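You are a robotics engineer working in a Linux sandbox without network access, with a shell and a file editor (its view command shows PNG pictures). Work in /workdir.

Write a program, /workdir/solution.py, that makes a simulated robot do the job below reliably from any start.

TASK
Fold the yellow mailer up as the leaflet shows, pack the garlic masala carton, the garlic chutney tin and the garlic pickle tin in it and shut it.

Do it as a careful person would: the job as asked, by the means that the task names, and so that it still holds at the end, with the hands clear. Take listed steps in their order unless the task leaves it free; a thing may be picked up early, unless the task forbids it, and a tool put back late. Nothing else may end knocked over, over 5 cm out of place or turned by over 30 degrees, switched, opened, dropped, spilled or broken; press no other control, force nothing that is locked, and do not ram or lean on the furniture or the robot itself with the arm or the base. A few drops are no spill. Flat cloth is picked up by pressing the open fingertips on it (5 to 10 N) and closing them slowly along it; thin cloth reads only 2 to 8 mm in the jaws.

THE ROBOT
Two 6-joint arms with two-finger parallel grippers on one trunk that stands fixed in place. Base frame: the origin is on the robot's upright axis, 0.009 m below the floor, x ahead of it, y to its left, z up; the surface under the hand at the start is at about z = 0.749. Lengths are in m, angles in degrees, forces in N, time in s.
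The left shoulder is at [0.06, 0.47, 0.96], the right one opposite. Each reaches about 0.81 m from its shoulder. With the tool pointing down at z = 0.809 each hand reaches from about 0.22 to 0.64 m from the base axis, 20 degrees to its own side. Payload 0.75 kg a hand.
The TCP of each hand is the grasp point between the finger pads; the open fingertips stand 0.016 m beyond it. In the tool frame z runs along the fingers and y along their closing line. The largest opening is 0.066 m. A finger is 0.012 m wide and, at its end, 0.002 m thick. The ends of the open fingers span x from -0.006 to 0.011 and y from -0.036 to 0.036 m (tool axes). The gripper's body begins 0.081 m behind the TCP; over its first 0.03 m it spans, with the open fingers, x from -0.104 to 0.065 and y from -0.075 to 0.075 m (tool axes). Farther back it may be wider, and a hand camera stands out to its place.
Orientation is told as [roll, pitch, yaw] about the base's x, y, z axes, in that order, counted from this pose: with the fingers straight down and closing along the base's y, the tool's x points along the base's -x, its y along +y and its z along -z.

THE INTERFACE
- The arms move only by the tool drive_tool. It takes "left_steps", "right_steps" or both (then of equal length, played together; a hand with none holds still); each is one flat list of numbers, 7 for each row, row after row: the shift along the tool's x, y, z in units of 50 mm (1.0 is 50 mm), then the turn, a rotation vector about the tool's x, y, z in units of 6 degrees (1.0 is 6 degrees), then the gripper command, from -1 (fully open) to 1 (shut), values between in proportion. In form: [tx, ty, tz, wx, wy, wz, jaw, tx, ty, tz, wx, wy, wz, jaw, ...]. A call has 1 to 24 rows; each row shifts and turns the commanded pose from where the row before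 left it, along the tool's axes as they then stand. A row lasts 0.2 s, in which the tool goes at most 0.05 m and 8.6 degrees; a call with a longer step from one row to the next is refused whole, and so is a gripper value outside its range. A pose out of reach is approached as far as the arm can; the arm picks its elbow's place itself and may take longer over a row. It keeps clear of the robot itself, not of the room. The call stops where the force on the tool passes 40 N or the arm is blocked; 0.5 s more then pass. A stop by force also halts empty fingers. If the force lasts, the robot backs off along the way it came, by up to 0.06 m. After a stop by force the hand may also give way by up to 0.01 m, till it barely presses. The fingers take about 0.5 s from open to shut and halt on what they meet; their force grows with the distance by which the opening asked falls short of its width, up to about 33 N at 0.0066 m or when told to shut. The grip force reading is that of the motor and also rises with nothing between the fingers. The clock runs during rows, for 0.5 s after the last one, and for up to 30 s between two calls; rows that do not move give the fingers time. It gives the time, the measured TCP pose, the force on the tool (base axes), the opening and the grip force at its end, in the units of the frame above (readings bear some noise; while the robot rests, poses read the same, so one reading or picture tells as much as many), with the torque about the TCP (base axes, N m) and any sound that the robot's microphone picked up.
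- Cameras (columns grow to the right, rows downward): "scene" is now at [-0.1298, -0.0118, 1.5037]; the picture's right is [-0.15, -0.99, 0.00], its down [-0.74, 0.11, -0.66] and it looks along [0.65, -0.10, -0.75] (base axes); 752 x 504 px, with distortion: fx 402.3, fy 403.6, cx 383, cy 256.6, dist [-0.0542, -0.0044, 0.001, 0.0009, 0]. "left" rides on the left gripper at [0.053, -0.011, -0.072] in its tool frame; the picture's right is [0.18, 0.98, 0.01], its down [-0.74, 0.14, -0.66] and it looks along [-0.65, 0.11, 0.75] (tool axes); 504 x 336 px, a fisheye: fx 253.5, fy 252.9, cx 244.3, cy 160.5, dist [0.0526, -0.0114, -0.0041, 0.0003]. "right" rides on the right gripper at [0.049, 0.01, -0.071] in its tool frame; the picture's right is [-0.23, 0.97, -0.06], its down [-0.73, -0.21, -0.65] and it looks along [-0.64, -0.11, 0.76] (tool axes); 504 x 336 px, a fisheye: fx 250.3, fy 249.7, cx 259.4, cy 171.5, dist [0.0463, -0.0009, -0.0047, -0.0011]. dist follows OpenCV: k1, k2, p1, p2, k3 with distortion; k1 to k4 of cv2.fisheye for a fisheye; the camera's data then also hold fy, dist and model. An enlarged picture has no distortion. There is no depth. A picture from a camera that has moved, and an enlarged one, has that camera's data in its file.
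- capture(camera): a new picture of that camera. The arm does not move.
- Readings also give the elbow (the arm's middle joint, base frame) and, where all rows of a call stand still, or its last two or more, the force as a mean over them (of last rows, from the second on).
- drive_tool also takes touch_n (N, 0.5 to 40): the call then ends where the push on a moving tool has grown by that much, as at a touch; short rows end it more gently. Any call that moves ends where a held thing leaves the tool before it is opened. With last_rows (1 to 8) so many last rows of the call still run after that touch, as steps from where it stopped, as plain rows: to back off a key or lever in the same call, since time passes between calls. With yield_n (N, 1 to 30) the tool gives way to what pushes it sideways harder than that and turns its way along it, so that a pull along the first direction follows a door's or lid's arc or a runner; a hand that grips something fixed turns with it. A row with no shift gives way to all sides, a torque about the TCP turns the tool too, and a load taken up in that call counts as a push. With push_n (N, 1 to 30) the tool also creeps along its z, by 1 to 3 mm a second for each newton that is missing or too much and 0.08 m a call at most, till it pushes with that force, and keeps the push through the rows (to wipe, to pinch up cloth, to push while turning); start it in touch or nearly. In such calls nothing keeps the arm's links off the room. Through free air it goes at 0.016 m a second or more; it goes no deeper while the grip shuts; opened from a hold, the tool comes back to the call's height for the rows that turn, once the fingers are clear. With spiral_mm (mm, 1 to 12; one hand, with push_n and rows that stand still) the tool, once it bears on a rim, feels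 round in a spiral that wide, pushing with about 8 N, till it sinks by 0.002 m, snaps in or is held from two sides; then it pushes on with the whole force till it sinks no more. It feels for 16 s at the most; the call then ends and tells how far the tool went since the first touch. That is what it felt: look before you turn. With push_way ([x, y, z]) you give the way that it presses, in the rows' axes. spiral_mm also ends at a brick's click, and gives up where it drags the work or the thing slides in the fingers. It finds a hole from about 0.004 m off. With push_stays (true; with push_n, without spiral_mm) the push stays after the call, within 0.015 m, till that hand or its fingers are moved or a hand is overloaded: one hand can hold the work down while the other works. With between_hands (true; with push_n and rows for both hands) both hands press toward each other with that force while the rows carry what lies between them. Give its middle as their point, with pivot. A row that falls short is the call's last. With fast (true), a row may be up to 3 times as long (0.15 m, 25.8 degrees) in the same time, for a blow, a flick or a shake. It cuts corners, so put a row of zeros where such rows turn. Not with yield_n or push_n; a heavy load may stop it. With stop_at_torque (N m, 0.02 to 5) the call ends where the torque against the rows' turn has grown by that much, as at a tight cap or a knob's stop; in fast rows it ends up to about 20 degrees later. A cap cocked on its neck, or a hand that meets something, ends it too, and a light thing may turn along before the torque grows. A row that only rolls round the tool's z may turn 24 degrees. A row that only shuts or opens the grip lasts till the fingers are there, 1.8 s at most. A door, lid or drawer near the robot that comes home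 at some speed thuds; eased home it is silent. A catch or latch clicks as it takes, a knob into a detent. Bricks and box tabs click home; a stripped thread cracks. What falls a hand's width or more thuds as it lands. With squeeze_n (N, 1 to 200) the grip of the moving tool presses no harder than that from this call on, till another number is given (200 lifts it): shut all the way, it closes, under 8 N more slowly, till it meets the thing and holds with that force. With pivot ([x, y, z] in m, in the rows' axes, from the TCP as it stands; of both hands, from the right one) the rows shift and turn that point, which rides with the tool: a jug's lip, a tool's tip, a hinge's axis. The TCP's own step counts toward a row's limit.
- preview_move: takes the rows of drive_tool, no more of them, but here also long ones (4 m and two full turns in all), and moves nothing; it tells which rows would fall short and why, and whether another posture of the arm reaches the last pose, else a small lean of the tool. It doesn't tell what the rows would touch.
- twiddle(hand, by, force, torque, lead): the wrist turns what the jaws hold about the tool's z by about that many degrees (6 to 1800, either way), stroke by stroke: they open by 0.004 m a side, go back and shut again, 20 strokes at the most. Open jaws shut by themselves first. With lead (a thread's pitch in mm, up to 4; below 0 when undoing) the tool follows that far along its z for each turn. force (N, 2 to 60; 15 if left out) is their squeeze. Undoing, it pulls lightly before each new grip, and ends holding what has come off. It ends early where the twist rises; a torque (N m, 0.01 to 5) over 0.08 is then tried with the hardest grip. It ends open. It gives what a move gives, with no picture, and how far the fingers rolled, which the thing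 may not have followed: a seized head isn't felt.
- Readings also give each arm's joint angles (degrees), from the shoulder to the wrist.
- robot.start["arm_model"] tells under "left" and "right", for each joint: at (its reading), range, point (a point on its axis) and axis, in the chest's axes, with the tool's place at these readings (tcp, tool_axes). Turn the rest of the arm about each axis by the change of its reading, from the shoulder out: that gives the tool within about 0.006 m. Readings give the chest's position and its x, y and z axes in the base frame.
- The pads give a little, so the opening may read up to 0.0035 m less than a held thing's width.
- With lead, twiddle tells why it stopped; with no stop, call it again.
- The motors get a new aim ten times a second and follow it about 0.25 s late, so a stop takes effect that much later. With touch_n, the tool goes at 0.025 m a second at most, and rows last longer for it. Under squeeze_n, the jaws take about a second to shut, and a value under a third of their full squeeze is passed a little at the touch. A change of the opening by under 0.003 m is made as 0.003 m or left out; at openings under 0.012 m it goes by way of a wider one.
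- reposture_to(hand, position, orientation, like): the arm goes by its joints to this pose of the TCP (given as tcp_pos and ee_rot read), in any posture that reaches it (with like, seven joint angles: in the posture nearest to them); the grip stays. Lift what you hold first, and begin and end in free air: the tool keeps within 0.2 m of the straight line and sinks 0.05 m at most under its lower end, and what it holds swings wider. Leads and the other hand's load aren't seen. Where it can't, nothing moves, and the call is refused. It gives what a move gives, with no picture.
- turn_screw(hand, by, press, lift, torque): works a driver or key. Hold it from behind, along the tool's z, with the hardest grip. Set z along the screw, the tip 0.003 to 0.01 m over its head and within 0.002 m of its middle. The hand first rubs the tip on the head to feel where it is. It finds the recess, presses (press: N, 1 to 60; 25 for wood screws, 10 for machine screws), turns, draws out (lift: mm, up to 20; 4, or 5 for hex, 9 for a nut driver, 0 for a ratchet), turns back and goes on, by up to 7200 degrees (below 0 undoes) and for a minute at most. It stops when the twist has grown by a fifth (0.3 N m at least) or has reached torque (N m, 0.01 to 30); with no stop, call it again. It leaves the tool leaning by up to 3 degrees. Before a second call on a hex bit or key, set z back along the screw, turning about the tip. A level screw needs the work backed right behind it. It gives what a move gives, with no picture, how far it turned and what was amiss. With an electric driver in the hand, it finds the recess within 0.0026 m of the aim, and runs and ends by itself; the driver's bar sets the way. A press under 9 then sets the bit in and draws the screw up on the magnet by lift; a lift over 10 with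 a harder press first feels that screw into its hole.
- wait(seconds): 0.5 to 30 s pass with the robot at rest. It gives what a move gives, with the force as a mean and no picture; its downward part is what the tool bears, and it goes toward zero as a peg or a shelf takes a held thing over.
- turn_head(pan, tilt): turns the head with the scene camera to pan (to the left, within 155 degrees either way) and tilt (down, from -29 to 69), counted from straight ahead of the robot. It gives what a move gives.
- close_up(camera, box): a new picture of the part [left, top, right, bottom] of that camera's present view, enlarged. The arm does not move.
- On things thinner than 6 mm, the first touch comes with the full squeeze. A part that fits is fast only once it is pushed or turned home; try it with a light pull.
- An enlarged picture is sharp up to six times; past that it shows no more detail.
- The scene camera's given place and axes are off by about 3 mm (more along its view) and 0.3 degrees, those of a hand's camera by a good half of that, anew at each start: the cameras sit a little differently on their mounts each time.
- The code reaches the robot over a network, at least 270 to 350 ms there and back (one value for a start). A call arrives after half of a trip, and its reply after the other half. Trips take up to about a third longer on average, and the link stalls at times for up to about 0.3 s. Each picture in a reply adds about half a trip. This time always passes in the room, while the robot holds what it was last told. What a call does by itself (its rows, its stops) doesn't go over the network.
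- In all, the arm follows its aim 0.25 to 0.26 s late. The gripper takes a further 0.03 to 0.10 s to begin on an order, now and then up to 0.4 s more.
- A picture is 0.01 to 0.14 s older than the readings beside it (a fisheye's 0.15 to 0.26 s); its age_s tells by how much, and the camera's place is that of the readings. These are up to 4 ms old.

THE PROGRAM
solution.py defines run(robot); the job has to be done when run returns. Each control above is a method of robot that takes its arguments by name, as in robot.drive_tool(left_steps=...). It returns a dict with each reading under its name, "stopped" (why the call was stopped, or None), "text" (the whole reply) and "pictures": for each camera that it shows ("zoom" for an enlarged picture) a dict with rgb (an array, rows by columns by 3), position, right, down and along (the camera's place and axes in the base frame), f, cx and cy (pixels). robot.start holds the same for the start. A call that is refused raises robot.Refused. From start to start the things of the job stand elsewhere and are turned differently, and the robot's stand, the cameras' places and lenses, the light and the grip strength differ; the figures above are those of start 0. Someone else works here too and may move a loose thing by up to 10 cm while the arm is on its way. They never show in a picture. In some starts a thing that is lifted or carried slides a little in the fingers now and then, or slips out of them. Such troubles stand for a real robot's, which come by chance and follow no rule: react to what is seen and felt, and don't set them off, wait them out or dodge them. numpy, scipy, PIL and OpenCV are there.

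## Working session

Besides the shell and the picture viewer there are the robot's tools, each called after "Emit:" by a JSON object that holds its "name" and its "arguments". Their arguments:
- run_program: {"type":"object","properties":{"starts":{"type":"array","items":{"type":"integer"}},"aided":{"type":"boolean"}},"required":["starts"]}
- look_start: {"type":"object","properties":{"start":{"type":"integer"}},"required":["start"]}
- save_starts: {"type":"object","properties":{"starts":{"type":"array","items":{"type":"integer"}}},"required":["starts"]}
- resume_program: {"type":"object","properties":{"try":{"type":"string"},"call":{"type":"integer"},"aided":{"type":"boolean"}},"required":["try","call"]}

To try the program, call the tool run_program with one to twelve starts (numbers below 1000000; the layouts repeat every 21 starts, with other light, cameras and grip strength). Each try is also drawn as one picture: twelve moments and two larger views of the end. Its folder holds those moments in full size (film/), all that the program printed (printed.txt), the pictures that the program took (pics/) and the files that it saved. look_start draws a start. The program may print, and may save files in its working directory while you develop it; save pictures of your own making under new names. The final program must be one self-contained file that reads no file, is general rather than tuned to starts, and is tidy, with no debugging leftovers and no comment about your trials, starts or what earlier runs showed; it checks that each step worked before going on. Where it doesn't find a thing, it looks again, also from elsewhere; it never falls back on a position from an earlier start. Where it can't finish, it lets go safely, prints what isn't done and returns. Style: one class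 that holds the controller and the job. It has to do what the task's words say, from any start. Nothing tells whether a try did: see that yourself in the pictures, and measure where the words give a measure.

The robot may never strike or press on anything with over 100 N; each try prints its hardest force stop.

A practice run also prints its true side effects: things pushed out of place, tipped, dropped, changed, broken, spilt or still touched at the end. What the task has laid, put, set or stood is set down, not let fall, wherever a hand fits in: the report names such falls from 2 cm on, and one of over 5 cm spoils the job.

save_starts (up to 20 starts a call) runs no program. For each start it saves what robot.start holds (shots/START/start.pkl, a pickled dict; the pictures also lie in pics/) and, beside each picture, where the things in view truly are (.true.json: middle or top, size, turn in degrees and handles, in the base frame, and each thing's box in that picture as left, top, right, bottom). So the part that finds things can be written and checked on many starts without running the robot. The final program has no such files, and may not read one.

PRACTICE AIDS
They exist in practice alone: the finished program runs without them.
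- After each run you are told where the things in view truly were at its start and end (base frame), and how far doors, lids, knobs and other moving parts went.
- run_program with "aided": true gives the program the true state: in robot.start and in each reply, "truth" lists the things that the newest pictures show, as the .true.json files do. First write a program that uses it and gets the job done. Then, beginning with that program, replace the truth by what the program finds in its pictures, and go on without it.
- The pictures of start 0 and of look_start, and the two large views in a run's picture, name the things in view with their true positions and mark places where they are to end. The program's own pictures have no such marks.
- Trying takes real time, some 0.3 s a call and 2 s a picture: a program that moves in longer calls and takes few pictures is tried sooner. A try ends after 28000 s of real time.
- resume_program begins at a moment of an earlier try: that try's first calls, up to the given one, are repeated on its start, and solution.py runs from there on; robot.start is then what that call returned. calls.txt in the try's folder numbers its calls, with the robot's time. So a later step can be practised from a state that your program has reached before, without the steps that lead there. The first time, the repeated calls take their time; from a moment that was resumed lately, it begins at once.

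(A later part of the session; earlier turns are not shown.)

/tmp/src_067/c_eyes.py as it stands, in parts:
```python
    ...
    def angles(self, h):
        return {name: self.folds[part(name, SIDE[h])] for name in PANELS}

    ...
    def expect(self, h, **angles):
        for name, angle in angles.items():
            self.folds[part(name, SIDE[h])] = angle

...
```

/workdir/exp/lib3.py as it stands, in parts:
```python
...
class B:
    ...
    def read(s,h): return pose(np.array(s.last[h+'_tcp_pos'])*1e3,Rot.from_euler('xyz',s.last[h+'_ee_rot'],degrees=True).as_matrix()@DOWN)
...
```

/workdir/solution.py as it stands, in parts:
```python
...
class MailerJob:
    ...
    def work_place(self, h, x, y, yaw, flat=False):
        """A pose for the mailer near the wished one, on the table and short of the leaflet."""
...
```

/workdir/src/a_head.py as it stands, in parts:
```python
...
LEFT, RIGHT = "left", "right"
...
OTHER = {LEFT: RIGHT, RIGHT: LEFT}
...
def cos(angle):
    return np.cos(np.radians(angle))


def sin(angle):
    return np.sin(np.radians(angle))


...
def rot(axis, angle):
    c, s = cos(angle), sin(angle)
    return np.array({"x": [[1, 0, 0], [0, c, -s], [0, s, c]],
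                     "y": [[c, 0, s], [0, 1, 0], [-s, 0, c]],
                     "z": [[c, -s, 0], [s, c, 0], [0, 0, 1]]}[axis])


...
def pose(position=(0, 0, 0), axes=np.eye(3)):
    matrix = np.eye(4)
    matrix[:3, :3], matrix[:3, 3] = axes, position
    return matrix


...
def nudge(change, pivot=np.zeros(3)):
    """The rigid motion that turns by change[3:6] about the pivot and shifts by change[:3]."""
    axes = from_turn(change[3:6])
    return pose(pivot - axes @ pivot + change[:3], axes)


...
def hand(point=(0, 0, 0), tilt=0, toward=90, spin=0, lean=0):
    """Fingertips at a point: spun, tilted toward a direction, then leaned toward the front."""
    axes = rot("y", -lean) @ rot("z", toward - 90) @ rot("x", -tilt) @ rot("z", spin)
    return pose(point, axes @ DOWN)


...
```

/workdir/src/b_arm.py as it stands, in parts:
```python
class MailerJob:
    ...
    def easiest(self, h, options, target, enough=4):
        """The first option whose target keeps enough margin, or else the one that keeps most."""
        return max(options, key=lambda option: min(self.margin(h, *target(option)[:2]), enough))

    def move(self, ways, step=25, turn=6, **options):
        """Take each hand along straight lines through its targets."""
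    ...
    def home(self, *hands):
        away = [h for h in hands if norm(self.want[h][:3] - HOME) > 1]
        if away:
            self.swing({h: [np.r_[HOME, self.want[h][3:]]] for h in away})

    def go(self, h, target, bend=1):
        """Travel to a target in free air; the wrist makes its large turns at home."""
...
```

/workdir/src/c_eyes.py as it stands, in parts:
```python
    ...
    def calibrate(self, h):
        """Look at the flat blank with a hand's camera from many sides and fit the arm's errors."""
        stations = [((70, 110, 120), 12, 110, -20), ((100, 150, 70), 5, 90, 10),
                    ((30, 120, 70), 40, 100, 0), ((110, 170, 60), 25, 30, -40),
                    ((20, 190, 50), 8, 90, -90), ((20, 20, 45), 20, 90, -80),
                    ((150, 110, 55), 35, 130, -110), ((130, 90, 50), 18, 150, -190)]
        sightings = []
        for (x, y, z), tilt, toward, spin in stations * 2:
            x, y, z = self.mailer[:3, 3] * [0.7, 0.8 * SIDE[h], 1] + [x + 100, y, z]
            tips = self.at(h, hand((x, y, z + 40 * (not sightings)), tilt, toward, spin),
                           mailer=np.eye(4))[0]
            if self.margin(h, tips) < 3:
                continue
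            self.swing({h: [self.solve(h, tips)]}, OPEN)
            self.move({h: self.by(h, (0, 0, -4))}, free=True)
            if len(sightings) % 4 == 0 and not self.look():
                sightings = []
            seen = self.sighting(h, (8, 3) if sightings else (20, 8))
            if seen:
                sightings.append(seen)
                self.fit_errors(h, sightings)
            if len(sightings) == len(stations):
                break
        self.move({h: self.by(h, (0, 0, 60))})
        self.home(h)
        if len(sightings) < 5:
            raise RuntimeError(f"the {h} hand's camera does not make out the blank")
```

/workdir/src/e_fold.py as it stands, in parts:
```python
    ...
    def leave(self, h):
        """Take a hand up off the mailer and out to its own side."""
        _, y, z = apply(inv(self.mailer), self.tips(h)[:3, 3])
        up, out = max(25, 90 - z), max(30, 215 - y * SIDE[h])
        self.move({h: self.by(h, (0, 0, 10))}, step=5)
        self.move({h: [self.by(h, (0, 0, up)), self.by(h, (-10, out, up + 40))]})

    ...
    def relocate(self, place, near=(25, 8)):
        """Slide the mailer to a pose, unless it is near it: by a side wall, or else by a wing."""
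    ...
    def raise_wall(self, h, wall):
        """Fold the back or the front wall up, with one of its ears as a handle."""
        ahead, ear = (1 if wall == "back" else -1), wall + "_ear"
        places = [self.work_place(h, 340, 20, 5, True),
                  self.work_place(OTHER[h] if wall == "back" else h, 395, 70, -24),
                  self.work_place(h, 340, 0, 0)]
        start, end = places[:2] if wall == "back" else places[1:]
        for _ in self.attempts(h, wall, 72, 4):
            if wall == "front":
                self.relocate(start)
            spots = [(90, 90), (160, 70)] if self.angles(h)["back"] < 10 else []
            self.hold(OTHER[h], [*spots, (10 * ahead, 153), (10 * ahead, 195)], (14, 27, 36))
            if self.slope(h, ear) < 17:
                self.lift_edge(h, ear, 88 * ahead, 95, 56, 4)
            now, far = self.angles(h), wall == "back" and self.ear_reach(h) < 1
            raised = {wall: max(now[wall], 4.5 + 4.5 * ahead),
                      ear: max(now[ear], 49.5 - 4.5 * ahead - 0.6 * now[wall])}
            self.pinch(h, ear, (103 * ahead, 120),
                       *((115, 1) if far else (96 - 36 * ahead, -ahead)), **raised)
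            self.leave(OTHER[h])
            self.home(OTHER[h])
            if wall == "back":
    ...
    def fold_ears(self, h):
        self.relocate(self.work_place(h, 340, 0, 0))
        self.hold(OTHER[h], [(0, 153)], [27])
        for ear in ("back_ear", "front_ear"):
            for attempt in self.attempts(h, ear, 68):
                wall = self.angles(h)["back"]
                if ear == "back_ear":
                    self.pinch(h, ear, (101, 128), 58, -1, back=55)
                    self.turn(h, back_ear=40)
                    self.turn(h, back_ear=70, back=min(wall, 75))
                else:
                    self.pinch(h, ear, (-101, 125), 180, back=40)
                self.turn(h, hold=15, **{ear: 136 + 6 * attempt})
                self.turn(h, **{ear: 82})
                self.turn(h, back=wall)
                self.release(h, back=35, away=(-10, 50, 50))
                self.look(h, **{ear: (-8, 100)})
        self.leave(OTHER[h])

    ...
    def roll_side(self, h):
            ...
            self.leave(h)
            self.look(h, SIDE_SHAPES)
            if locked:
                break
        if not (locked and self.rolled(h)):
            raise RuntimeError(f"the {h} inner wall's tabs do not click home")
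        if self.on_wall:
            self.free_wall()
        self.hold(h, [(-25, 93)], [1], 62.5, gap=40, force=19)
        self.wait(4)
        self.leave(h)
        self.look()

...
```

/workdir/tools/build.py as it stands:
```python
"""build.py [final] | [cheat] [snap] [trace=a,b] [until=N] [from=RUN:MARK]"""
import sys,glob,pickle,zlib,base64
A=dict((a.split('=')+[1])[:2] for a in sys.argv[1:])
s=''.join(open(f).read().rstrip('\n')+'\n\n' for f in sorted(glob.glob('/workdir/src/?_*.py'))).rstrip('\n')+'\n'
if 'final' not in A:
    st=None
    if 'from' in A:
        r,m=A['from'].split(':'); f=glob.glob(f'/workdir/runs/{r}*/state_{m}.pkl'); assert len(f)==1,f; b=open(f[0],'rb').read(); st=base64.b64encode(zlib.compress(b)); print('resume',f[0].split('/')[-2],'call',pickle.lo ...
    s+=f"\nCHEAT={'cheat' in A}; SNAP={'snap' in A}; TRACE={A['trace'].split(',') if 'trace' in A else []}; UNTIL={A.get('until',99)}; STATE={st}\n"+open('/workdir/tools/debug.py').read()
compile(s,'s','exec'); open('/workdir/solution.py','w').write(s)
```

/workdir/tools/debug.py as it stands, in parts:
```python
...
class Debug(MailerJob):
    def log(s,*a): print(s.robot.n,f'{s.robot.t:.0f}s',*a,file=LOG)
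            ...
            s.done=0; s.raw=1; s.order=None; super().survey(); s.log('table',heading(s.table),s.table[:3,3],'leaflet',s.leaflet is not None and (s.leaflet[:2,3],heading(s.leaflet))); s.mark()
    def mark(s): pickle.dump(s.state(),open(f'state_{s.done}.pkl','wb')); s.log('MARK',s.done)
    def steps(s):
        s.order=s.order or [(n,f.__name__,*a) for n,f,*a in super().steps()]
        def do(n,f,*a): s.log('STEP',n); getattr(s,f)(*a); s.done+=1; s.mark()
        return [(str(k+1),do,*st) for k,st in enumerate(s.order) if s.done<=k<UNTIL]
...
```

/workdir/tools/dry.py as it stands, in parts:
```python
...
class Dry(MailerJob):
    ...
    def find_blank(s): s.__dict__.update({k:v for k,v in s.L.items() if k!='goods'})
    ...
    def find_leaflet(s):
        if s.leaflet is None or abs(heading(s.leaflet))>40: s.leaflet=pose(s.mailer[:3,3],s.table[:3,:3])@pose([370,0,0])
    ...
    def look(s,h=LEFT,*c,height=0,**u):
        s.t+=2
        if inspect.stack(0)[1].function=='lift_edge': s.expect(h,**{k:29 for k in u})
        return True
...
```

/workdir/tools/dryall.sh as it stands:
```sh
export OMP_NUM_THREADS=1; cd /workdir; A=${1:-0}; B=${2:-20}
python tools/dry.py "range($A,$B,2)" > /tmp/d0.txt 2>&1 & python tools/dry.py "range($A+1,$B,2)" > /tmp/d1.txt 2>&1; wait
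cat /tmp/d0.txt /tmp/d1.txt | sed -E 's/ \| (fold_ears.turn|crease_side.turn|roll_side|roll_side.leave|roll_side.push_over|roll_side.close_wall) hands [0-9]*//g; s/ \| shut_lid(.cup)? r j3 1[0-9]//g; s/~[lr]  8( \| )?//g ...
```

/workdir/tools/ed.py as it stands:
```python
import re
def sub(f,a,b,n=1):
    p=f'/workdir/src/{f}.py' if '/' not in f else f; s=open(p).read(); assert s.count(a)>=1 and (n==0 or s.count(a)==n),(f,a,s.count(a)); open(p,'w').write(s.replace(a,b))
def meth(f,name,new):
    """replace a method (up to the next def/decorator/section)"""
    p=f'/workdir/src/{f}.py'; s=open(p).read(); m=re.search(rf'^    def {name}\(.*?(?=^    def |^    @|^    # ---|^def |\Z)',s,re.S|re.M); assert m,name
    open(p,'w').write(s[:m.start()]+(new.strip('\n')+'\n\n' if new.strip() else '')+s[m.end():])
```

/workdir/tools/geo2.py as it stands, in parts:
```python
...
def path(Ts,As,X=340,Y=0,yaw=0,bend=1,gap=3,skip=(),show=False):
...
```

```bash
cd /workdir && export OMP_NUM_THREADS=1 && python - <<'E'
import sys; sys.path.insert(0,'tools')
from ed import *
sub('c_eyes','''        sightings = []
        for (x, y, z), tilt''','''        sightings, seen = [], None
        for (x, y, z), tilt''')
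sub('c_eyes','''            if len(sightings) % 4 == 0 and not self.look():
                sightings = []
''','''            if not seen:
                self.look()
''')
meth('e_fold','hold','''
    def hold(self, h, place, spots, tilts, z=0, gap=56, force=11, spin=-90):
        """Hold the mailer down with the open fingers' tips, at the first spot within reach.

        If a place is given, the mailer is brought there first.
        """
        def at(choice, height=10, out=0, push=0):
            x, y, tilt = choice
            tips = hand((x - out / 10, y + out, z + height), tilt, spin=spin)
            return self.at(h, tips, gap, (0, 0, -push))

        for _ in range(5):
            if place is not None:
                self.relocate(place)
            best = self.easiest(h, [(*spot, tilt) for spot in spots for tilt in tilts], at)
            self.go(h, at(best, 125 - z, 200 - best[1]))
            if self.look():
                self.move({h: [at(best, 100 - z, 8), at(best, 25)]}, free=True)
                self.move({h: at(best, 11)}, free=True)
                self.move({h: [at(best, 4), at(best, 4, 0, force)]}, step=3, firm=True)
                if self.look():
                    return
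                self.leave(h)
            self.home(LEFT, RIGHT)
        raise RuntimeError("the mailer does not stay under the hand")
''')
sub('e_fold','''            if wall == "front":
                self.relocate(start)
            spots = [(90, 90), (160, 70)] if self.angles(h)["back"] < 10 else []
            self.hold(OTHER[h], [*spots, (10 * ahead, 153), (10 * ahead, 195)], (14, 27, 36))
''','''            spots = [(90, 90), (160, 70)] if self.angles(h)["back"] < 10 else []
            self.hold(OTHER[h], start if wall == "front" else None,
                      [*spots, (10 * ahead, 153), (10 * ahead, 195)], (14, 27, 36))
''')
sub('e_fold','''        self.relocate(self.work_place(h, 340, 0, 0))
        self.hold(OTHER[h], [(0, 153)], [27])
''','''        self.hold(OTHER[h], self.work_place(h, 340, 0, 0), [(0, 153)], [27])
''')
sub('e_fold','''        self.relocate(self.work_place(h, 340, 0, 0))
        self.hold(OTHER[h], [(-10, 36)], [5], gap=20, spin=-160)
''','''        self.hold(OTHER[h], self.work_place(h, 340, 0, 0), [(-10, 36)], [5], gap=20, spin=-160)
''')
sub('e_fold','self.hold(h, [(-25, 93)], [1], 62.5','self.hold(h, None, [(-25, 93)], [1], 62.5')
s=open('tools/debug.py').read()
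s=s.replace("getattr(s,f)(*a); s.done+=1; s.mark()","getattr(s,f)(*a); s.done+=1; s.shove(); s.mark()")
s=s.replace("    def mark(s):",'''    def shove(s):
        if not SHOVE: return
        seed=int(abs(sum(s.robot.start['left_joint angles']))*10); r=np.random.default_rng(seed+s.done)
        if s.done not in np.random.default_rng(seed).choice(SHOVE,3,replace=False): return
        old=s.mailer; a=r.uniform(0,360); d=np.r_[50*cos(a),85*sin(a),0,0,0,r.uniform(-15,15)]; new=nudge(d,old[:3,3])@old; new[0,3]=np.clip(new[0,3],300,410); new[1,3]=np.clip(new[1,3],-100,100)
        s.log('SHOVE',d); s.home(LEFT,RIGHT); s.relocate(new); s.home(LEFT,RIGHT); s.mailer=old; s.log('SHOVED')
    def mark(s):''')
open('tools/debug.py','w').write(s)
s=open('tools/build.py').read()
s=s.replace("UNTIL={A.get('until',99)};","UNTIL={A.get('until',99)}; SHOVE=[{A.get('shove','')}];")
open('tools/build.py','w').write(s)
E
cat > /tmp/rl.py <<'E'
import sys; sys.argv=['x','[]','card']
exec(open('tools/dry.py').read())
for x,y,yaw in ((390,0,0),(300,0,0),(340,85,0),(340,85,15),(340,85,-15),(375,60,15),(375,60,-15),(305,60,15),(305,60,-15),(440,0,0),(250,0,0)):
  d=Dry(3); d.find_blank(); d.find_leaflet(); d.true={}; d.leaflet=None; d.home(LEFT,RIGHT); d.W={}; d.expect(LEFT,back=80,front=82); d.mailer=pose([x,y,742],rot('z',yaw)); d.relocate(d.work_place(LEFT,340,0,0)); print(x,y,yaw,d.W)
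E
python /tmp/rl.py | cut -c1-300
```

```text
390 0 0 {}
300 0 0 {}
340 85 0 {}
340 85 15 {}
340 85 -15 {}
375 60 15 {}
375 60 -15 {}
305 60 15 {}
305 60 -15 {}
440 0 0 {}
250 0 0 {}
```

```bash
cd /workdir && export OMP_NUM_THREADS=1 && bash tools/dryall.sh | grep -v '\] *$'; python tools/build.py shove=2,3,4,5,6,7,8,9,10,12,13,14,15
```

```text
8 [343 29 26 37.] [345 0.] RAKE masala carton 0
14 [276 27 30 3.] [345 0.] make_room.set_aside r roll 5 | make_room.set_aside.put_down r roll 5
1 [333 -27 2 5.] [345 0.] raise_wall.pinch.go r roll 6
3 [337 29 -4 -3.] [345 0.] raise_wall.pinch.go l roll 4 | raise_wall.pinch l roll 5
5 [ 323 -105 -18 -31.] [345 0.] raise_wall.pinch r rail masa 4
15 [327 36 -12 1.] [345 0.] raise_wall.pinch.go r roll 6 | raise_wall.turn r rail masa 5
19 [338 -11 -4 -1.] [345 0.] raise_wall.pinch.go r roll 6
```

Emit:
{"name": "run_program", "arguments": {"starts": [45,46,47,48,49,50,51,52], "aided": true}}

```text
start 45: the program ran to its end; ended at 1722 s after 761 calls; force stops 1, the hardest at 40 N; side effects: none; picture: runs/069_start45/film.png
truly, at the start (base frame, m): yellow mailer middle [0.341, 0.027, 0.741], turned -94.0 degrees; garlic masala carton middle [0.335, 0.349, 0.75], turned -116.0 degrees; yellow mailer inside top [0.345, 0.027, 0.743], turned -94.0 degrees; garlic chutney tin middle [0.393, -0.288, 0.749], turned -113.0 degrees; garlic pickle tin middle [0.505, -0.345, 0.751], turned 167.0 degrees; yellow mailer left outer wall middle [0.35, 0.157, 0.741], turned to 0.0 degrees (shut 90.0, open 0.0); yellow mailer left wall top middle [0.353, 0.192, 0.741], turned to 0.0 degrees (shut 90.0, open 0.0); yellow mailer left front ear middle [0.258, 0.156, 0.741], turned to -0.0 degrees (shut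 90.0, open 0.0); yellow mailer left inner wall middle [0.355, 0.226, 0.741], turned to 0.0 degrees (shut 90.0, open 0.0); yellow mailer left back ear middle [0.441, 0.143, 0.741], turned to 0.0 degrees (shut 90.0, open 0.0); yellow mailer front wall middle [0.249, 0.034, 0.741], turned to 0.0 degrees (shut 90.0, open 0.0); yellow mailer right inner wall middle [0.328, -0.171, 0.741], turned to 0.0 degrees (shut 90.0, open 0.0); yellow mailer right wall top middle [0.33, -0.137, 0.741], turned to 0.0 degrees (shut 90.0, open 0.0); yellow mailer right outer wall middle [0.332, -0.102, 0.741], turned to 0.0 degrees (shut 90.0, open 0.0); yellow mailer back wall middle [0.434, 0.021, 0.741], turned to -0.0 degrees (shut 90.0, open 0.0); yellow mailer right front ear middle [0.241, -0.089, 0.741], turned to -0.0 degrees (shut 90.0, open 0.0)
truly, at the end (base frame, m): yellow mailer middle [0.406, 0.03, 0.741], turned -77.0 degrees; garlic masala carton middle [0.401, 0.064, 0.753], turned -168.0 degrees; yellow mailer inside top [0.41, 0.03, 0.743], turned -77.0 degrees; garlic chutney tin middle [0.389, -0.015, 0.752], turned 7.0 degrees; garlic pickle tin middle [0.447, -0.001, 0.754], turned -120.0 degrees; yellow mailer right lid wing middle [0.423, -0.057, 0.819], turned to 88.2 degrees (shut 90.0, open 0.0); yellow mailer right wall top middle [0.428, -0.063, 0.804], turned to 89.3 degrees (shut 90.0, open 0.0); yellow mailer right front ear middle [0.395, -0.071, 0.771], turned to 89.6 degrees (shut 90.0, open 0.0); yellow mailer right outer wall middle [0.429, -0.066, 0.773], turned to 89.6 degrees (shut 90.0, open 0.0); yellow mailer right inner wall middle [0.427, -0.059, 0.773], turned to 90.0 degrees (shut 90.0, open 0.0); yellow mailer tuck flap middle [0.342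, 0.014, 0.863], turned to 50.6 degrees (shut 90.0, open 0.0); yellow mailer left wall top middle [0.383, 0.122, 0.805], turned to 88.5 degrees (shut 90.0, open 0.0); yellow mailer left lid wing middle [0.382, 0.114, 0.819], turned to 88.2 degrees (shut 90.0, open 0.0); yellow mailer left outer wall middle [0.383, 0.125, 0.773], turned to 89.6 degrees (shut 90.0, open 0.0)
truly, parts that move: yellow mailer left outer wall turns from 90 (shut) to 0 (open) degrees: 0 at the start, -0.8 to 90.4 on the way, 89.6 at the end; yellow mailer left wall top turns from 90 (shut) to 0 (open) degrees: 0 at the start, 0 to 96.9 on the way, 88.5 at the end; yellow mailer left front ear turns from 90 (shut) to 0 (open) degrees: -0 at the start, -14.3 to 135.7 on the way, 89.6 at the end; yellow mailer left inner wall turns from 90 (shut) to 0 (open) degrees: 0 at the start, 0 to 99.8 on the way, 90.8 at the end; yellow mailer left back ear turns from 90 (shut) to 0 (open) degrees: 0 at the start, -23.4 to 134 on the way, 89.6 at the end; yellow mailer front wall turns from 90 (shut) to 0 (open) degrees: 0 at the start, 0 to 143.1 on the way, 90.9 at the end; yellow mailer right inner wall turns from 90 (shut) to 0 (open) degrees: 0 at the start, -0.1 to 107 on the way, 90 at the end; yellow mailer right wall top turns from 90 (shut) to 0 (open) degrees: 0 at the start, 0 to 99.4 on the way, 89.3 at the end
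Trouble with 15: the right hand has met something.

start 46: the program ran to its end; ended at 1478 s after 686 calls; force stops 0; side effects: none; picture: runs/069_start46/film.png
truly, at the start (base frame, m): yellow mailer middle [0.305, 0.143, 0.736], turned -79.0 degrees; garlic masala carton middle [0.401, -0.194, 0.744], turned -89.0 degrees; yellow mailer inside top [0.308, 0.144, 0.737], turned -79.0 degrees; garlic chutney tin middle [0.572, -0.171, 0.745], turned 99.0 degrees; garlic pickle tin middle [0.368, 0.451, 0.747], turned -88.0 degrees; yellow mailer left back ear middle [0.37, 0.281, 0.736], turned to 0.0 degrees (shut 90.0, open 0.0); yellow mailer back wall middle [0.396, 0.161, 0.736], turned to -0.0 degrees (shut 90.0, open 0.0); yellow mailer left outer wall middle [0.279, 0.27, 0.736], turned to 0.0 degrees (shut 90.0, open 0.0); yellow mailer left wall top middle [0.272, 0.304, 0.736], turned to 0.0 degrees (shut 90.0, open 0.0); yellow mailer left lid wing middle [0.465, 0.287, 0.736], turned to 0.0 degrees (shut 90.0, open 0.0); yellow mailer lid middle [0.485, 0.179, 0.736], turned to -0.0 degrees (shut 90.0, open 0.0); yellow mailer left inner wall middle [0.265, 0.338, 0.736], turned to 0.0 degrees (shut 90.0, open 0.0); yellow mailer right wall top middle [0.337, -0.019, 0.736], turned to 0.0 degrees (shut 90.0, open 0.0); yellow mailer right front ear middle [0.239, 0.005, 0.736], turned to -0.0 degrees (shut 90.0, open 0.0); yellow mailer right inner wall middle [0.344, -0.053, 0.736], turned to 0.0 degrees (shut 90.0, open 0.0); yellow mailer left front ear middle [0.191, 0.245, 0.736], turned to -0.0 degrees (shut 90.0, open 0.0)
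truly, at the end (base frame, m): yellow mailer middle [0.522, 0.553, 0.736], turned -3.0 degrees; garlic masala carton middle [0.456, 0.55, 0.747], turned 86.0 degrees; yellow mailer inside top [0.522, 0.557, 0.737], turned -3.0 degrees; garlic chutney tin middle [0.507, 0.522, 0.748], turned -110.0 degrees; garlic pickle tin middle [0.513, 0.581, 0.75], turned -77.0 degrees; yellow mailer left lid wing middle [0.435, 0.595, 0.86], turned to 85.8 degrees (shut 90.0, open 0.0); yellow mailer left wall top middle [0.427, 0.558, 0.799], turned to 89.1 degrees (shut 90.0, open 0.0); yellow mailer tuck flap middle [0.524, 0.591, 0.935], turned to 53.9 degrees (shut 90.0, open 0.0); yellow mailer left front ear middle [0.425, 0.524, 0.766], turned to 89.5 degrees (shut 90.0, open 0.0); yellow mailer left outer wall middle [0.423, 0.558, 0.768], turned to 89.6 degrees (shut 90.0, open 0.0); yellow mailer lid middle [0.525, 0.614, 0.859], turned to 0.6 degrees (shut 90.0, open 0.0); yellow mailer front wall middle [0.518, 0.491, 0.767], turned to 89.3 degrees (shut 90.0, open 0.0); yellow mailer back wall middle [0.525, 0.614, 0.768], turned to 89.9 degrees (shut 90.0, open 0.0); yellow mailer right lid wing middle [0.612, 0.586, 0.86], turned to 87.4 degrees (shut 90.0, open 0.0); yellow mailer right wall top middle [0.617, 0.548, 0.799], turned to 88.9 degrees (shut 90.0, open 0.0); yellow mailer right inner wall middle [0.613, 0.548, 0.768], turned to 90.5 degrees (shut 90.0, open 0.0)
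truly, parts that move: yellow mailer left back ear turns from 90 (shut) to 0 (open) degrees: 0 at the start, -22.1 to 134.9 on the way, 89.5 at the end; yellow mailer back wall turns from 90 (shut) to 0 (open) degrees: -0 at the start, -0 to 143.4 on the way, 89.9 at the end; yellow mailer left outer wall turns from 90 (shut) to 0 (open) degrees: 0 at the start, -0.5 to 90.4 on the way, 89.6 at the end; yellow mailer left wall top turns from 90 (shut) to 0 (open) degrees: 0 at the start, 0 to 98.4 on the way, 89.1 at the end; yellow mailer left lid wing turns from 90 (shut) to 0 (open) degrees: 0 at the start, 0 to 144.6 on the way, 85.8 at the end; yellow mailer lid turns from 90 (shut) to 0 (open) degrees: -0 at the start, -8.9 to 9.2 on the way, 0.6 at the end; yellow mailer left inner wall turns from 90 (shut) to 0 (open) degrees: 0 at the start, 0 to 100.1 on the way, 90.3 at the end; yellow mailer right wall top turns from 90 (shut) to 0 (open) degrees: 0 at the start, 0 to 97.6 on the way, 88.9 at the end
Trouble with 15: the mailer is not in the shape that it should have.
Trouble with 15: the mailer is not in the shape that it should have.
Trouble with 15: the mailer is not in the shape that it should have.
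Trouble with 15: the mailer is not in the shape that it should have.
Trouble with 15: the mailer is not in the shape that it should have.
Not done: 15, 16.

start 47: the program ran to its end; ended at 1556 s after 729 calls; force stops 0; side effects: parcel on the floor; parcel masala on the floor; parcel chutney on the floor; parcel pickle on the floor; picture: runs/069_start47/film.png
truly, at the start (base frame, m): yellow mailer middle [0.316, -0.104, 0.733], turned -108.0 degrees; garlic masala carton middle [0.422, -0.447, 0.741], turned -122.0 degrees; yellow mailer inside top [0.32, -0.105, 0.734], turned -108.0 degrees; garlic chutney tin middle [0.625, 0.207, 0.742], turned -135.0 degrees; garlic pickle tin middle [0.241, -0.396, 0.743], turned 140.0 degrees; yellow mailer left front ear middle [0.267, 0.041, 0.733], turned to -0.0 degrees (shut 90.0, open 0.0); yellow mailer left outer wall middle [0.356, 0.02, 0.733], turned to 0.0 degrees (shut 90.0, open 0.0); yellow mailer front wall middle [0.228, -0.075, 0.733], turned to 0.0 degrees (shut 90.0, open 0.0); yellow mailer left wall top middle [0.367, 0.053, 0.733], turned to 0.0 degrees (shut 90.0, open 0.0); yellow mailer left inner wall middle [0.378, 0.086, 0.733], turned to 0.0 degrees (shut 90.0, open 0.0); yellow mailer left back ear middle [0.441, -0.015, 0.733], turned to 0.0 degrees (shut 90.0, open 0.0); yellow mailer back wall middle [0.405, -0.132, 0.733], turned to -0.0 degrees (shut 90.0, open 0.0); yellow mailer right front ear middle [0.192, -0.192, 0.733], turned to -0.0 degrees (shut 90.0, open 0.0); yellow mailer right outer wall middle [0.276, -0.227, 0.733], turned to 0.0 degrees (shut 90.0, open 0.0); yellow mailer left lid wing middle [0.527, -0.055, 0.733], turned to 0.0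 degrees (shut 90.0, open 0.0); yellow mailer right back ear middle [0.366, -0.248, 0.733], turned to 0.0 degrees (shut 90.0, open 0.0)
truly, at the end (base frame, m): garlic masala carton middle [0.513, 0.79, 0.001], turned -74.0 degrees; garlic chutney tin middle [0.426, 0.761, 0.002], turned 76.0 degrees; garlic pickle tin middle [0.759, 0.713, 0.003], turned -49.0 degrees
truly, parts that move: yellow mailer left front ear turns from 90 (shut) to 0 (open) degrees: -0 at the start, -22.7 to 135.5 on the way, 89.5 at the end; yellow mailer left outer wall turns from 90 (shut) to 0 (open) degrees: 0 at the start, -0.3 to 90.4 on the way, 89.6 at the end; yellow mailer front wall turns from 90 (shut) to 0 (open) degrees: 0 at the start, 0 to 144 on the way, 89 at the end; yellow mailer left wall top turns from 90 (shut) to 0 (open) degrees: 0 at the start, 0 to 97.1 on the way, 92.1 at the end; yellow mailer left inner wall turns from 90 (shut) to 0 (open) degrees: 0 at the start, -0.1 to 101.5 on the way, 88.3 at the end; yellow mailer left back ear turns from 90 (shut) to 0 (open) degrees: 0 at the start, -7.8 to 135.1 on the way, 89.5 at the end; yellow mailer back wall turns from 90 (shut) to 0 (open) degrees: -0 at the start, -0.1 to 143.8 on the way, 89.6 at the end; yellow mailer right front ear turns from 90 (shut) to 0 (open) degrees: -0 at the start, -17.4 to 136.3 on the way, 89.5 at the end
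Trouble with 15: the mailer is not in the shape that it should have.
Trouble with 15: the mailer is not in the shape that it should have.
Trouble with 15: the mailer is not in the shape that it should have.
Trouble with 15: the mailer is not in the shape that it should have.
Trouble with 15: the mailer is not in the shape that it should have.
Not done: 15, 16.

start 48: the program ran to its end; ended at 1570 s after 703 calls; force stops 0; side effects: none; picture: runs/069_start48/film.png
truly, at the start (base frame, m): yellow mailer middle [0.349, 0.083, 0.739], turned -82.0 degrees; garlic masala carton middle [0.6, -0.141, 0.748], turned -141.0 degrees; yellow mailer inside top [0.353, 0.084, 0.74], turned -82.0 degrees; garlic chutney tin middle [0.398, 0.481, 0.747], turned -89.0 degrees; garlic pickle tin middle [0.503, -0.187, 0.749], turned 155.0 degrees; yellow mailer left inner wall middle [0.322, 0.28, 0.739], turned to 0.0 degrees (shut 90.0, open 0.0); yellow mailer left wall top middle [0.326, 0.246, 0.739], turned to 0.0 degrees (shut 90.0, open 0.0); yellow mailer left back ear middle [0.423, 0.217, 0.739], turned to 0.0 degrees (shut 90.0, open 0.0); yellow mailer left outer wall middle [0.331, 0.212, 0.739], turned to 0.0 degrees (shut 90.0, open 0.0); yellow mailer left lid wing middle [0.518, 0.218, 0.739], turned to 0.0 degrees (shut 90.0, open 0.0); yellow mailer left front ear middle [0.241, 0.192, 0.739], turned to -0.0 degrees (shut 90.0, open 0.0); yellow mailer back wall middle [0.441, 0.096, 0.739], turned to -0.0 degrees (shut 90.0, open 0.0); yellow mailer right front ear middle [0.275, -0.051, 0.739], turned to -0.0 degrees (shut 90.0, open 0.0); yellow mailer lid middle [0.532, 0.108, 0.739], turned to -0.0 degrees (shut 90.0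, open 0.0); yellow mailer front wall middle [0.257, 0.07, 0.739], turned to 0.0 degrees (shut 90.0, open 0.0); yellow mailer right wall top middle [0.372, -0.08, 0.739], turned to 0.0 degrees (shut 90.0, open 0.0)
truly, at the end (base frame, m): yellow mailer middle [0.509, 0.559, 0.739], turned -6.0 degrees; garlic masala carton middle [0.447, 0.566, 0.751], turned -96.0 degrees; yellow mailer inside top [0.509, 0.563, 0.74], turned -6.0 degrees; garlic chutney tin middle [0.498, 0.537, 0.75], turned -105.0 degrees; garlic pickle tin middle [0.504, 0.588, 0.752], turned -66.0 degrees; yellow mailer left lid wing middle [0.425, 0.606, 0.862], turned to 86.2 degrees (shut 90.0, open 0.0); yellow mailer tuck flap middle [0.513, 0.596, 0.937], turned to 55.1 degrees (shut 90.0, open 0.0); yellow mailer left wall top middle [0.414, 0.569, 0.802], turned to 89.0 degrees (shut 90.0, open 0.0); yellow mailer left outer wall middle [0.411, 0.569, 0.77], turned to 89.6 degrees (shut 90.0, open 0.0); yellow mailer lid middle [0.515, 0.62, 0.862], turned to 1.5 degrees (shut 90.0, open 0.0); yellow mailer front wall middle [0.502, 0.497, 0.77], turned to 89.3 degrees (shut 90.0, open 0.0); yellow mailer back wall middle [0.515, 0.62, 0.77], turned to 89.1 degrees (shut 90.0, open 0.0); yellow mailer right lid wing middle [0.601, 0.587, 0.862], turned to 86.4 degrees (shut 90.0, open 0.0); yellow mailer right wall top middle [0.603, 0.549, 0.802], turned to 89.9 degrees (shut 90.0, open 0.0); yellow mailer right inner wall middle [0.6, 0.549, 0.771], turned to 89.5 degrees (shut 90.0, open 0.0); yellow mailer right outer wall middle [0.607, 0.548, 0.77], turned to 89.6 degrees (shut 90.0, open 0.0)
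truly, parts that move: yellow mailer left inner wall turns from 90 (shut) to 0 (open) degrees: 0 at the start, 0 to 101.2 on the way, 90.3 at the end; yellow mailer left wall top turns from 90 (shut) to 0 (open) degrees: 0 at the start, 0 to 98 on the way, 89 at the end; yellow mailer left back ear turns from 90 (shut) to 0 (open) degrees: 0 at the start, -22.6 to 134.5 on the way, 89.5 at the end; yellow mailer left outer wall turns from 90 (shut) to 0 (open) degrees: 0 at the start, -0.6 to 90.4 on the way, 89.6 at the end; yellow mailer left lid wing turns from 90 (shut) to 0 (open) degrees: 0 at the start, -0.2 to 145.5 on the way, 86.2 at the end; yellow mailer left front ear turns from 90 (shut) to 0 (open) degrees: -0 at the start, -18.7 to 135.7 on the way, 89.5 at the end; yellow mailer back wall turns from 90 (shut) to 0 (open) degrees: -0 at the start, -0.3 to 143.6 on the way, 89.1 at the end; yellow mailer right front ear turns from 90 (shut) to 0 (open) degrees: -0 at the start, -22.7 to 135.2 on the way, 89.5 at the end
Trouble with 15: the mailer is not in the shape that it should have.
Trouble with 15: the mailer is not in the shape that it should have.
Trouble with 15: the mailer is not in the shape that it should have.
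Trouble with 15: the mailer is not in the shape that it should have.
Trouble with 15: the mailer is not in the shape that it should have.
Not done: 15, 16.

start 49: the program ran to its end; ended at 1611 s after 693 calls; force stops 0; side effects: none; picture: runs/069_start49/film.png
truly, at the start (base frame, m): yellow mailer middle [0.293, 0.086, 0.745], turned -92.0 degrees; garlic masala carton middle [0.432, -0.348, 0.753], turned -95.0 degrees; yellow mailer inside top [0.297, 0.086, 0.746], turned -92.0 degrees; garlic chutney tin middle [0.511, -0.147, 0.754], turned -148.0 degrees; garlic pickle tin middle [0.346, 0.41, 0.756], turned 104.0 degrees; yellow mailer left lid wing middle [0.483, 0.189, 0.745], turned to 0.0 degrees (shut 90.0, open 0.0); yellow mailer left back ear middle [0.39, 0.205, 0.745], turned to 0.0 degrees (shut 90.0, open 0.0); yellow mailer left inner wall middle [0.302, 0.285, 0.745], turned to 0.0 degrees (shut 90.0, open 0.0); yellow mailer left wall top middle [0.3, 0.251, 0.745], turned to 0.0 degrees (shut 90.0, open 0.0); yellow mailer right wall top middle [0.286, -0.078, 0.745], turned to 0.0 degrees (shut 90.0, open 0.0); yellow mailer right inner wall middle [0.285, -0.113, 0.745], turned to 0.0 degrees (shut 90.0, open 0.0); yellow mailer right outer wall middle [0.288, -0.044, 0.745], turned to 0.0 degrees (shut 90.0, open 0.0); yellow mailer left outer wall middle [0.299, 0.216, 0.745], turned to 0.0 degrees (shut 90.0, open 0.0); yellow mailer right front ear middle [0.197, -0.032, 0.745], turned to -0.0 degrees (shut 90.0, open 0.0); yellow mailer right back ear middle [0.38, -0.04, 0.745], turned to 0.0 degrees (shut 90.0, open 0.0); yellow mailer lid middle [0.478, 0.078, 0.745], turned to -0.0 degrees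 (shut 90.0, open 0.0)
truly, at the end (base frame, m): yellow mailer middle [0.349, -0.004, 0.745], turned -75.0 degrees; garlic masala carton middle [0.345, 0.028, 0.756], turned 15.0 degrees; garlic chutney tin middle [0.336, -0.041, 0.757], turned -79.0 degrees; garlic pickle tin middle [0.388, -0.029, 0.759], turned 78.0 degrees; yellow mailer right wall top middle [0.373, -0.096, 0.808], turned to 89.7 degrees (shut 90.0, open 0.0); yellow mailer right lid wing middle [0.367, -0.09, 0.807], turned to 89.3 degrees (shut 90.0, open 0.0); yellow mailer right front ear middle [0.34, -0.105, 0.775], turned to 89.5 degrees (shut 90.0, open 0.0); yellow mailer right outer wall middle [0.374, -0.099, 0.776], turned to 89.6 degrees (shut 90.0, open 0.0); yellow mailer right inner wall middle [0.372, -0.093, 0.777], turned to 89.6 degrees (shut 90.0, open 0.0); yellow mailer tuck flap middle [0.295, -0.019, 0.821], turned to 103.0 degrees (shut 90.0, open 0.0); yellow mailer lid middle [0.353, -0.003, 0.828], turned to 68.7 degrees (shut 90.0, open 0.0); yellow mailer front wall middle [0.289, -0.02, 0.776], turned to 89.2 degrees (shut 90.0, open 0.0)
truly, parts that move: yellow mailer left lid wing turns from 90 (shut) to 0 (open) degrees: 0 at the start, 0 to 146.6 on the way, 88.5 at the end; yellow mailer left back ear turns from 90 (shut) to 0 (open) degrees: 0 at the start, -21.5 to 133.9 on the way, 89.5 at the end; yellow mailer left inner wall turns from 90 (shut) to 0 (open) degrees: 0 at the start, 0 to 102.6 on the way, 91.2 at the end; yellow mailer left wall top turns from 90 (shut) to 0 (open) degrees: 0 at the start, 0 to 98.6 on the way, 88.2 at the end; yellow mailer right wall top turns from 90 (shut) to 0 (open) degrees: 0 at the start, 0 to 98.9 on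 the way, 89.7 at the end; yellow mailer right inner wall turns from 90 (shut) to 0 (open) degrees: 0 at the start, -0.1 to 102.3 on the way, 89.6 at the end; yellow mailer right outer wall turns from 90 (shut) to 0 (open) degrees: 0 at the start, -0.5 to 90.4 on the way, 89.6 at the end; yellow mailer left outer wall turns from 90 (shut) to 0 (open) degrees: 0 at the start, -0.4 to 90.4 on the way, 89.6 at the end

start 50: the program ran to its end; ended at 1572 s after 675 calls; force stops 0; side effects: none; picture: runs/069_start50/film.png
truly, at the start (base frame, m): yellow mailer middle [0.343, 0.028, 0.733], turned -64.0 degrees; garlic masala carton middle [0.637, -0.146, 0.742], turned -34.0 degrees; yellow mailer inside top [0.347, 0.03, 0.735], turned -64.0 degrees; garlic chutney tin middle [0.596, -0.352, 0.742], turned -136.0 degrees; garlic pickle tin middle [0.482, 0.329, 0.743], turned 135.0 degrees; yellow mailer left back ear middle [0.372, 0.178, 0.733], turned to 0.0 degrees (shut 90.0, open 0.0); yellow mailer left lid wing middle [0.462, 0.208, 0.733], turned to 0.0 degrees (shut 90.0, open 0.0); yellow mailer left outer wall middle [0.286, 0.145, 0.733], turned to 0.0 degrees (shut 90.0, open 0.0); yellow mailer left wall top middle [0.271, 0.176, 0.733], turned to 0.0 degrees (shut 90.0, open 0.0); yellow mailer left inner wall middle [0.256, 0.207, 0.733], turned to 0.0 degrees (shut 90.0, open 0.0); yellow mailer right front ear middle [0.314, -0.122, 0.733], turned to -0.0 degrees (shut 90.0, open 0.0); yellow mailer back wall middle [0.427, 0.069, 0.733], turned to -0.0 degrees (shut 90.0, open 0.0); yellow mailer right outer wall middle [0.4, -0.089, 0.733], turned to 0.0 degrees (shut 90.0, open 0.0); yellow mailer lid middle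 [0.509, 0.109, 0.733], turned to -0.0 degrees (shut 90.0, open 0.0); yellow mailer right wall top middle [0.415, -0.12, 0.733], turned to 0.0 degrees (shut 90.0, open 0.0); yellow mailer right inner wall middle [0.43, -0.151, 0.733], turned to 0.0 degrees (shut 90.0, open 0.0)
truly, at the end (base frame, m): yellow mailer middle [0.346, -0.006, 0.733], turned -75.0 degrees; garlic pickle tin middle [0.388, -0.03, 0.746], turned 107.0 degrees; yellow mailer right wall top middle [0.371, -0.098, 0.796], turned to 86.2 degrees (shut 90.0, open 0.0); yellow mailer right front ear middle [0.338, -0.107, 0.764], turned to 89.5 degrees (shut 90.0, open 0.0); yellow mailer right outer wall middle [0.372, -0.102, 0.765], turned to 89.6 degrees (shut 90.0, open 0.0); yellow mailer right lid wing middle [0.369, -0.091, 0.77], turned to 89.1 degrees (shut 90.0, open 0.0); yellow mailer right inner wall middle [0.37, -0.095, 0.766], turned to 93.1 degrees (shut 90.0, open 0.0); yellow mailer front wall middle [0.287, -0.023, 0.764], turned to 89.3 degrees (shut 90.0, open 0.0); yellow mailer tuck flap middle [0.291, -0.021, 0.764], turned to 92.1 degrees (shut 90.0, open 0.0); yellow mailer lid middle [0.347, -0.006, 0.794], turned to 91.0 degrees (shut 90.0, open 0.0)
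truly, parts that move: yellow mailer left back ear turns from 90 (shut) to 0 (open) degrees: 0 at the start, -22.2 to 134.5 on the way, 89.5 at the end; yellow mailer left lid wing turns from 90 (shut) to 0 (open) degrees: 0 at the start, -0.2 to 143.4 on the way, 89.1 at the end; yellow mailer left outer wall turns from 90 (shut) to 0 (open) degrees: 0 at the start, -0.1 to 90.4 on the way, 89.6 at the end; yellow mailer left wall top turns from 90 (shut) to 0 (open) degrees: 0 at the start, 0 to 98.3 on the way, 91.2 at the end; yellow mailer left inner wall turns from 90 (shut) to 0 (open) degrees: 0 at the start, 0 to 100.7 on the way, 88.2 at the end; yellow mailer right front ear turns from 90 (shut) to 0 (open) degrees: -0 at the start, -21.1 to 135.8 on the way, 89.5 at the end; yellow mailer back wall turns from 90 (shut) to 0 (open) degrees: -0 at the start, -0.1 to 141.1 on the way, 91.2 at the end; yellow mailer right outer wall turns from 90 (shut) to 0 (open) degrees: 0 at the start, -0.4 to 90.4 on the way, 89.6 at the end

start 51: the program ran to its end; ended at 1498 s after 703 calls; force stops 0; side effects: none; picture: runs/069_start51/film.png
truly, at the start (base frame, m): yellow mailer middle [0.346, 0.134, 0.744], turned -69.0 degrees; garlic masala carton middle [0.477, -0.107, 0.753], turned -150.0 degrees; yellow mailer inside top [0.35, 0.135, 0.745], turned -69.0 degrees; garlic chutney tin middle [0.302, -0.186, 0.752], turned 7.0 degrees; garlic pickle tin middle [0.326, 0.477, 0.755], turned -72.0 degrees; yellow mailer right front ear middle [0.305, -0.014, 0.744], turned to -0.0 degrees (shut 90.0, open 0.0); yellow mailer right outer wall middle [0.393, 0.012, 0.744], turned to 0.0 degrees (shut 90.0, open 0.0); yellow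 mailer right wall top middle [0.406, -0.02, 0.744], turned to 0.0 degrees (shut 90.0, open 0.0); yellow mailer right inner wall middle [0.418, -0.052, 0.744], turned to 0.0 degrees (shut 90.0, open 0.0); yellow mailer front wall middle [0.26, 0.1, 0.744], turned to 0.0 degrees (shut 90.0, open 0.0); yellow mailer left back ear middle [0.388, 0.281, 0.744], turned to 0.0 degrees (shut 90.0, open 0.0); yellow mailer left lid wing middle [0.479, 0.303, 0.744], turned to 0.0 degrees (shut 90.0, open 0.0); yellow mailer left inner wall middle [0.275, 0.319, 0.744], turned to 0.0 degrees (shut 90.0, open 0.0); yellow mailer left wall top middle [0.287, 0.287, 0.744], turned to 0.0 degrees (shut 90.0, open 0.0); yellow mailer left outer wall middle [0.299, 0.255, 0.744], turned to 0.0 degrees (shut 90.0, open 0.0); yellow mailer right back ear middle [0.476, 0.053, 0.744], turned to 0.0 degrees (shut 90.0, open 0.0)
truly, at the end (base frame, m): yellow mailer middle [0.516, 0.58, 0.744], turned 6.0 degrees; garlic masala carton middle [0.455, 0.581, 0.756], turned -81.0 degrees; yellow mailer inside top [0.515, 0.584, 0.745], turned 6.0 degrees; garlic chutney tin middle [0.511, 0.549, 0.755], turned -147.0 degrees; garlic pickle tin middle [0.499, 0.609, 0.758], turned -45.0 degrees; yellow mailer left lid wing middle [0.423, 0.609, 0.868], turned to 85.3 degrees (shut 90.0, open 0.0); yellow mailer tuck flap middle [0.509, 0.646, 0.954], turned to -9.1 degrees (shut 90.0, open 0.0); yellow mailer left wall top middle [0.421, 0.57, 0.807], turned to 89.2 degrees (shut 90.0, open 0.0); yellow mailer left outer wall middle [0.418, 0.569, 0.775], turned to 89.6 degrees (shut 90.0, open 0.0); yellow mailer lid middle [0.509, 0.642, 0.867], turned to 0.1 degrees (shut 90.0, open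 0.0); yellow mailer front wall middle [0.522, 0.518, 0.775], turned to 89.1 degrees (shut 90.0, open 0.0); yellow mailer back wall middle [0.509, 0.641, 0.775], turned to 89.6 degrees (shut 90.0, open 0.0); yellow mailer right lid wing middle [0.6, 0.628, 0.868], turned to 85.8 degrees (shut 90.0, open 0.0); yellow mailer right wall top middle [0.61, 0.59, 0.807], turned to 89.3 degrees (shut 90.0, open 0.0); yellow mailer right inner wall middle [0.607, 0.59, 0.776], turned to 90.0 degrees (shut 90.0, open 0.0)
truly, parts that move: yellow mailer right front ear turns from 90 (shut) to 0 (open) degrees: -0 at the start, -21.7 to 135.2 on the way, 89.5 at the end; yellow mailer right outer wall turns from 90 (shut) to 0 (open) degrees: 0 at the start, -1 to 90.4 on the way, 89.6 at the end; yellow mailer right wall top turns from 90 (shut) to 0 (open) degrees: 0 at the start, 0 to 97.2 on the way, 89.3 at the end; yellow mailer right inner wall turns from 90 (shut) to 0 (open) degrees: 0 at the start, -0.4 to 102.1 on the way, 90 at the end; yellow mailer front wall turns from 90 (shut) to 0 (open) degrees: 0 at the start, 0 to 142.1 on the way, 89.1 at the end; yellow mailer left back ear turns from 90 (shut) to 0 (open) degrees: 0 at the start, -21.4 to 133.5 on the way, 89.5 at the end; yellow mailer left lid wing turns from 90 (shut) to 0 (open) degrees: 0 at the start, 0 to 144.3 on the way, 85.3 at the end; yellow mailer left inner wall turns from 90 (shut) to 0 (open) degrees: 0 at the start, 0 to 104.3 on the way, 90.2 at the end
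Trouble with 14: the mailer is not in the shape that it should have.
Trouble with 14: the mailer is not in the shape that it should have.
Trouble with 14: the mailer is not in the shape that it should have.
Trouble with 14: the mailer is not in the shape that it should have.
Trouble with 14: the mailer is not in the shape that it should have.
Not done: 14, 15, 16.

start 52: the program ran to its end; ended at 1801 s after 861 calls; force stops 0; side effects: none; picture: runs/069_start52/film.png
truly, at the start (base frame, m): yellow mailer middle [0.289, 0.017, 0.733], turned -85.0 degrees; garlic masala carton middle [0.392, 0.355, 0.741], turned 79.0 degrees; yellow mailer inside top [0.293, 0.017, 0.734], turned -85.0 degrees; garlic chutney tin middle [0.573, -0.201, 0.741], turned -29.0 degrees; garlic pickle tin middle [0.437, -0.209, 0.744], turned -108.0 degrees; yellow mailer right inner wall middle [0.307, -0.181, 0.733], turned to 0.0 degrees (shut 90.0, open 0.0); yellow mailer right back ear middle [0.392, -0.096, 0.733], turned to 0.0 degrees (shut 90.0, open 0.0); yellow mailer right wall top middle [0.304, -0.147, 0.733], turned to 0.0 degrees (shut 90.0, open 0.0); yellow mailer right outer wall middle [0.301, -0.113, 0.733], turned to 0.0 degrees (shut 90.0, open 0.0); yellow mailer right lid wing middle [0.484, -0.076, 0.733], turned to 0.0 degrees (shut 90.0, open 0.0); yellow mailer right front ear middle [0.209, -0.114, 0.733], turned to -0.0 degrees (shut 90.0, open 0.0); yellow mailer left back ear middle [0.369, 0.147, 0.733], turned to 0.0 degrees (shut 90.0, open 0.0); yellow mailer back wall middle [0.382, 0.026, 0.733], turned to -0.0 degrees (shut 90.0, open 0.0); yellow mailer left outer wall middle [0.277, 0.146, 0.733], turned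 to 0.0 degrees (shut 90.0, open 0.0); yellow mailer left wall top middle [0.274, 0.181, 0.733], turned to 0.0 degrees (shut 90.0, open 0.0); yellow mailer left inner wall middle [0.27, 0.215, 0.733], turned to 0.0 degrees (shut 90.0, open 0.0)
truly, at the end (base frame, m): yellow mailer middle [0.293, -0.061, 0.733], turned -70.0 degrees; garlic masala carton middle [0.284, -0.024, 0.744], turned 19.0 degrees; yellow mailer inside top [0.297, -0.059, 0.734], turned -70.0 degrees; garlic chutney tin middle [0.285, -0.104, 0.744], turned 72.0 degrees; garlic pickle tin middle [0.335, -0.082, 0.747], turned -28.0 degrees; yellow mailer right lid wing middle [0.339, -0.138, 0.844], turned to 86.5 degrees (shut 90.0, open 0.0); yellow mailer right wall top middle [0.325, -0.15, 0.796], turned to 93.2 degrees (shut 90.0, open 0.0); yellow mailer right front ear middle [0.293, -0.162, 0.763], turned to 89.5 degrees (shut 90.0, open 0.0); yellow mailer right outer wall middle [0.326, -0.153, 0.765], turned to 89.6 degrees (shut 90.0, open 0.0); yellow mailer right inner wall middle [0.324, -0.147, 0.764], turned to 86.2 degrees (shut 90.0, open 0.0); yellow mailer tuck flap middle [0.284, -0.064, 0.903], turned to 77.4 degrees (shut 90.0, open 0.0); yellow mailer right back ear middle [0.357, -0.139, 0.763], turned to 89.5 degrees (shut 90.0, open 0.0); yellow mailer lid middle [0.33, -0.047, 0.852], turned to 21.1 degrees (shut 90.0, open 0.0); yellow mailer front wall middle [0.235, -0.081, 0.764], turned to 89.5 degrees (shut 90.0, open 0.0); yellow mailer back wall middle [0.351, -0.04, 0.764], turned to 90.1 degrees (shut 90.0, open 0.0); yellow mailer left lid wing middle [0.28, 0.029, 0.844], turned to 85.8 degrees (shut 90.0, open 0.0)
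truly, parts that move: yellow mailer right inner wall turns from 90 (shut) to 0 (open) degrees: 0 at the start, -0.1 to 100.2 on the way, 86.2 at the end; yellow mailer right back ear turns from 90 (shut) to 0 (open) degrees: 0 at the start, -13 to 133.9 on the way, 89.5 at the end; yellow mailer right wall top turns from 90 (shut) to 0 (open) degrees: 0 at the start, -0.2 to 97.3 on the way, 93.2 at the end; yellow mailer right outer wall turns from 90 (shut) to 0 (open) degrees: 0 at the start, -0.1 to 90.4 on the way, 89.6 at the end; yellow mailer right lid wing turns from 90 (shut) to 0 (open) degrees: 0 at the start, -1.7 to 145.4 on the way, 86.5 at the end; yellow mailer right front ear turns from 90 (shut) to 0 (open) degrees: -0 at the start, -19.3 to 135.7 on the way, 89.5 at the end; yellow mailer left back ear turns from 90 (shut) to 0 (open) degrees: 0 at the start, -21.5 to 134.6 on the way, 89.5 at the end; yellow mailer back wall turns from 90 (shut) to 0 (open) degrees: -0 at the start, -0 to 142.2 on the way, 90.1 at the end
Trouble with 16: the mailer is not in the shape that it should have.
Trouble with 16: the tray's wall cannot be grasped.
Trouble with 16: the mailer is not in the shape that it should have.
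Trouble with 16: the mailer is not in the shape that it should have.
Trouble with 16: the mailer is not in the shape that it should have.
Not done: 16.
```

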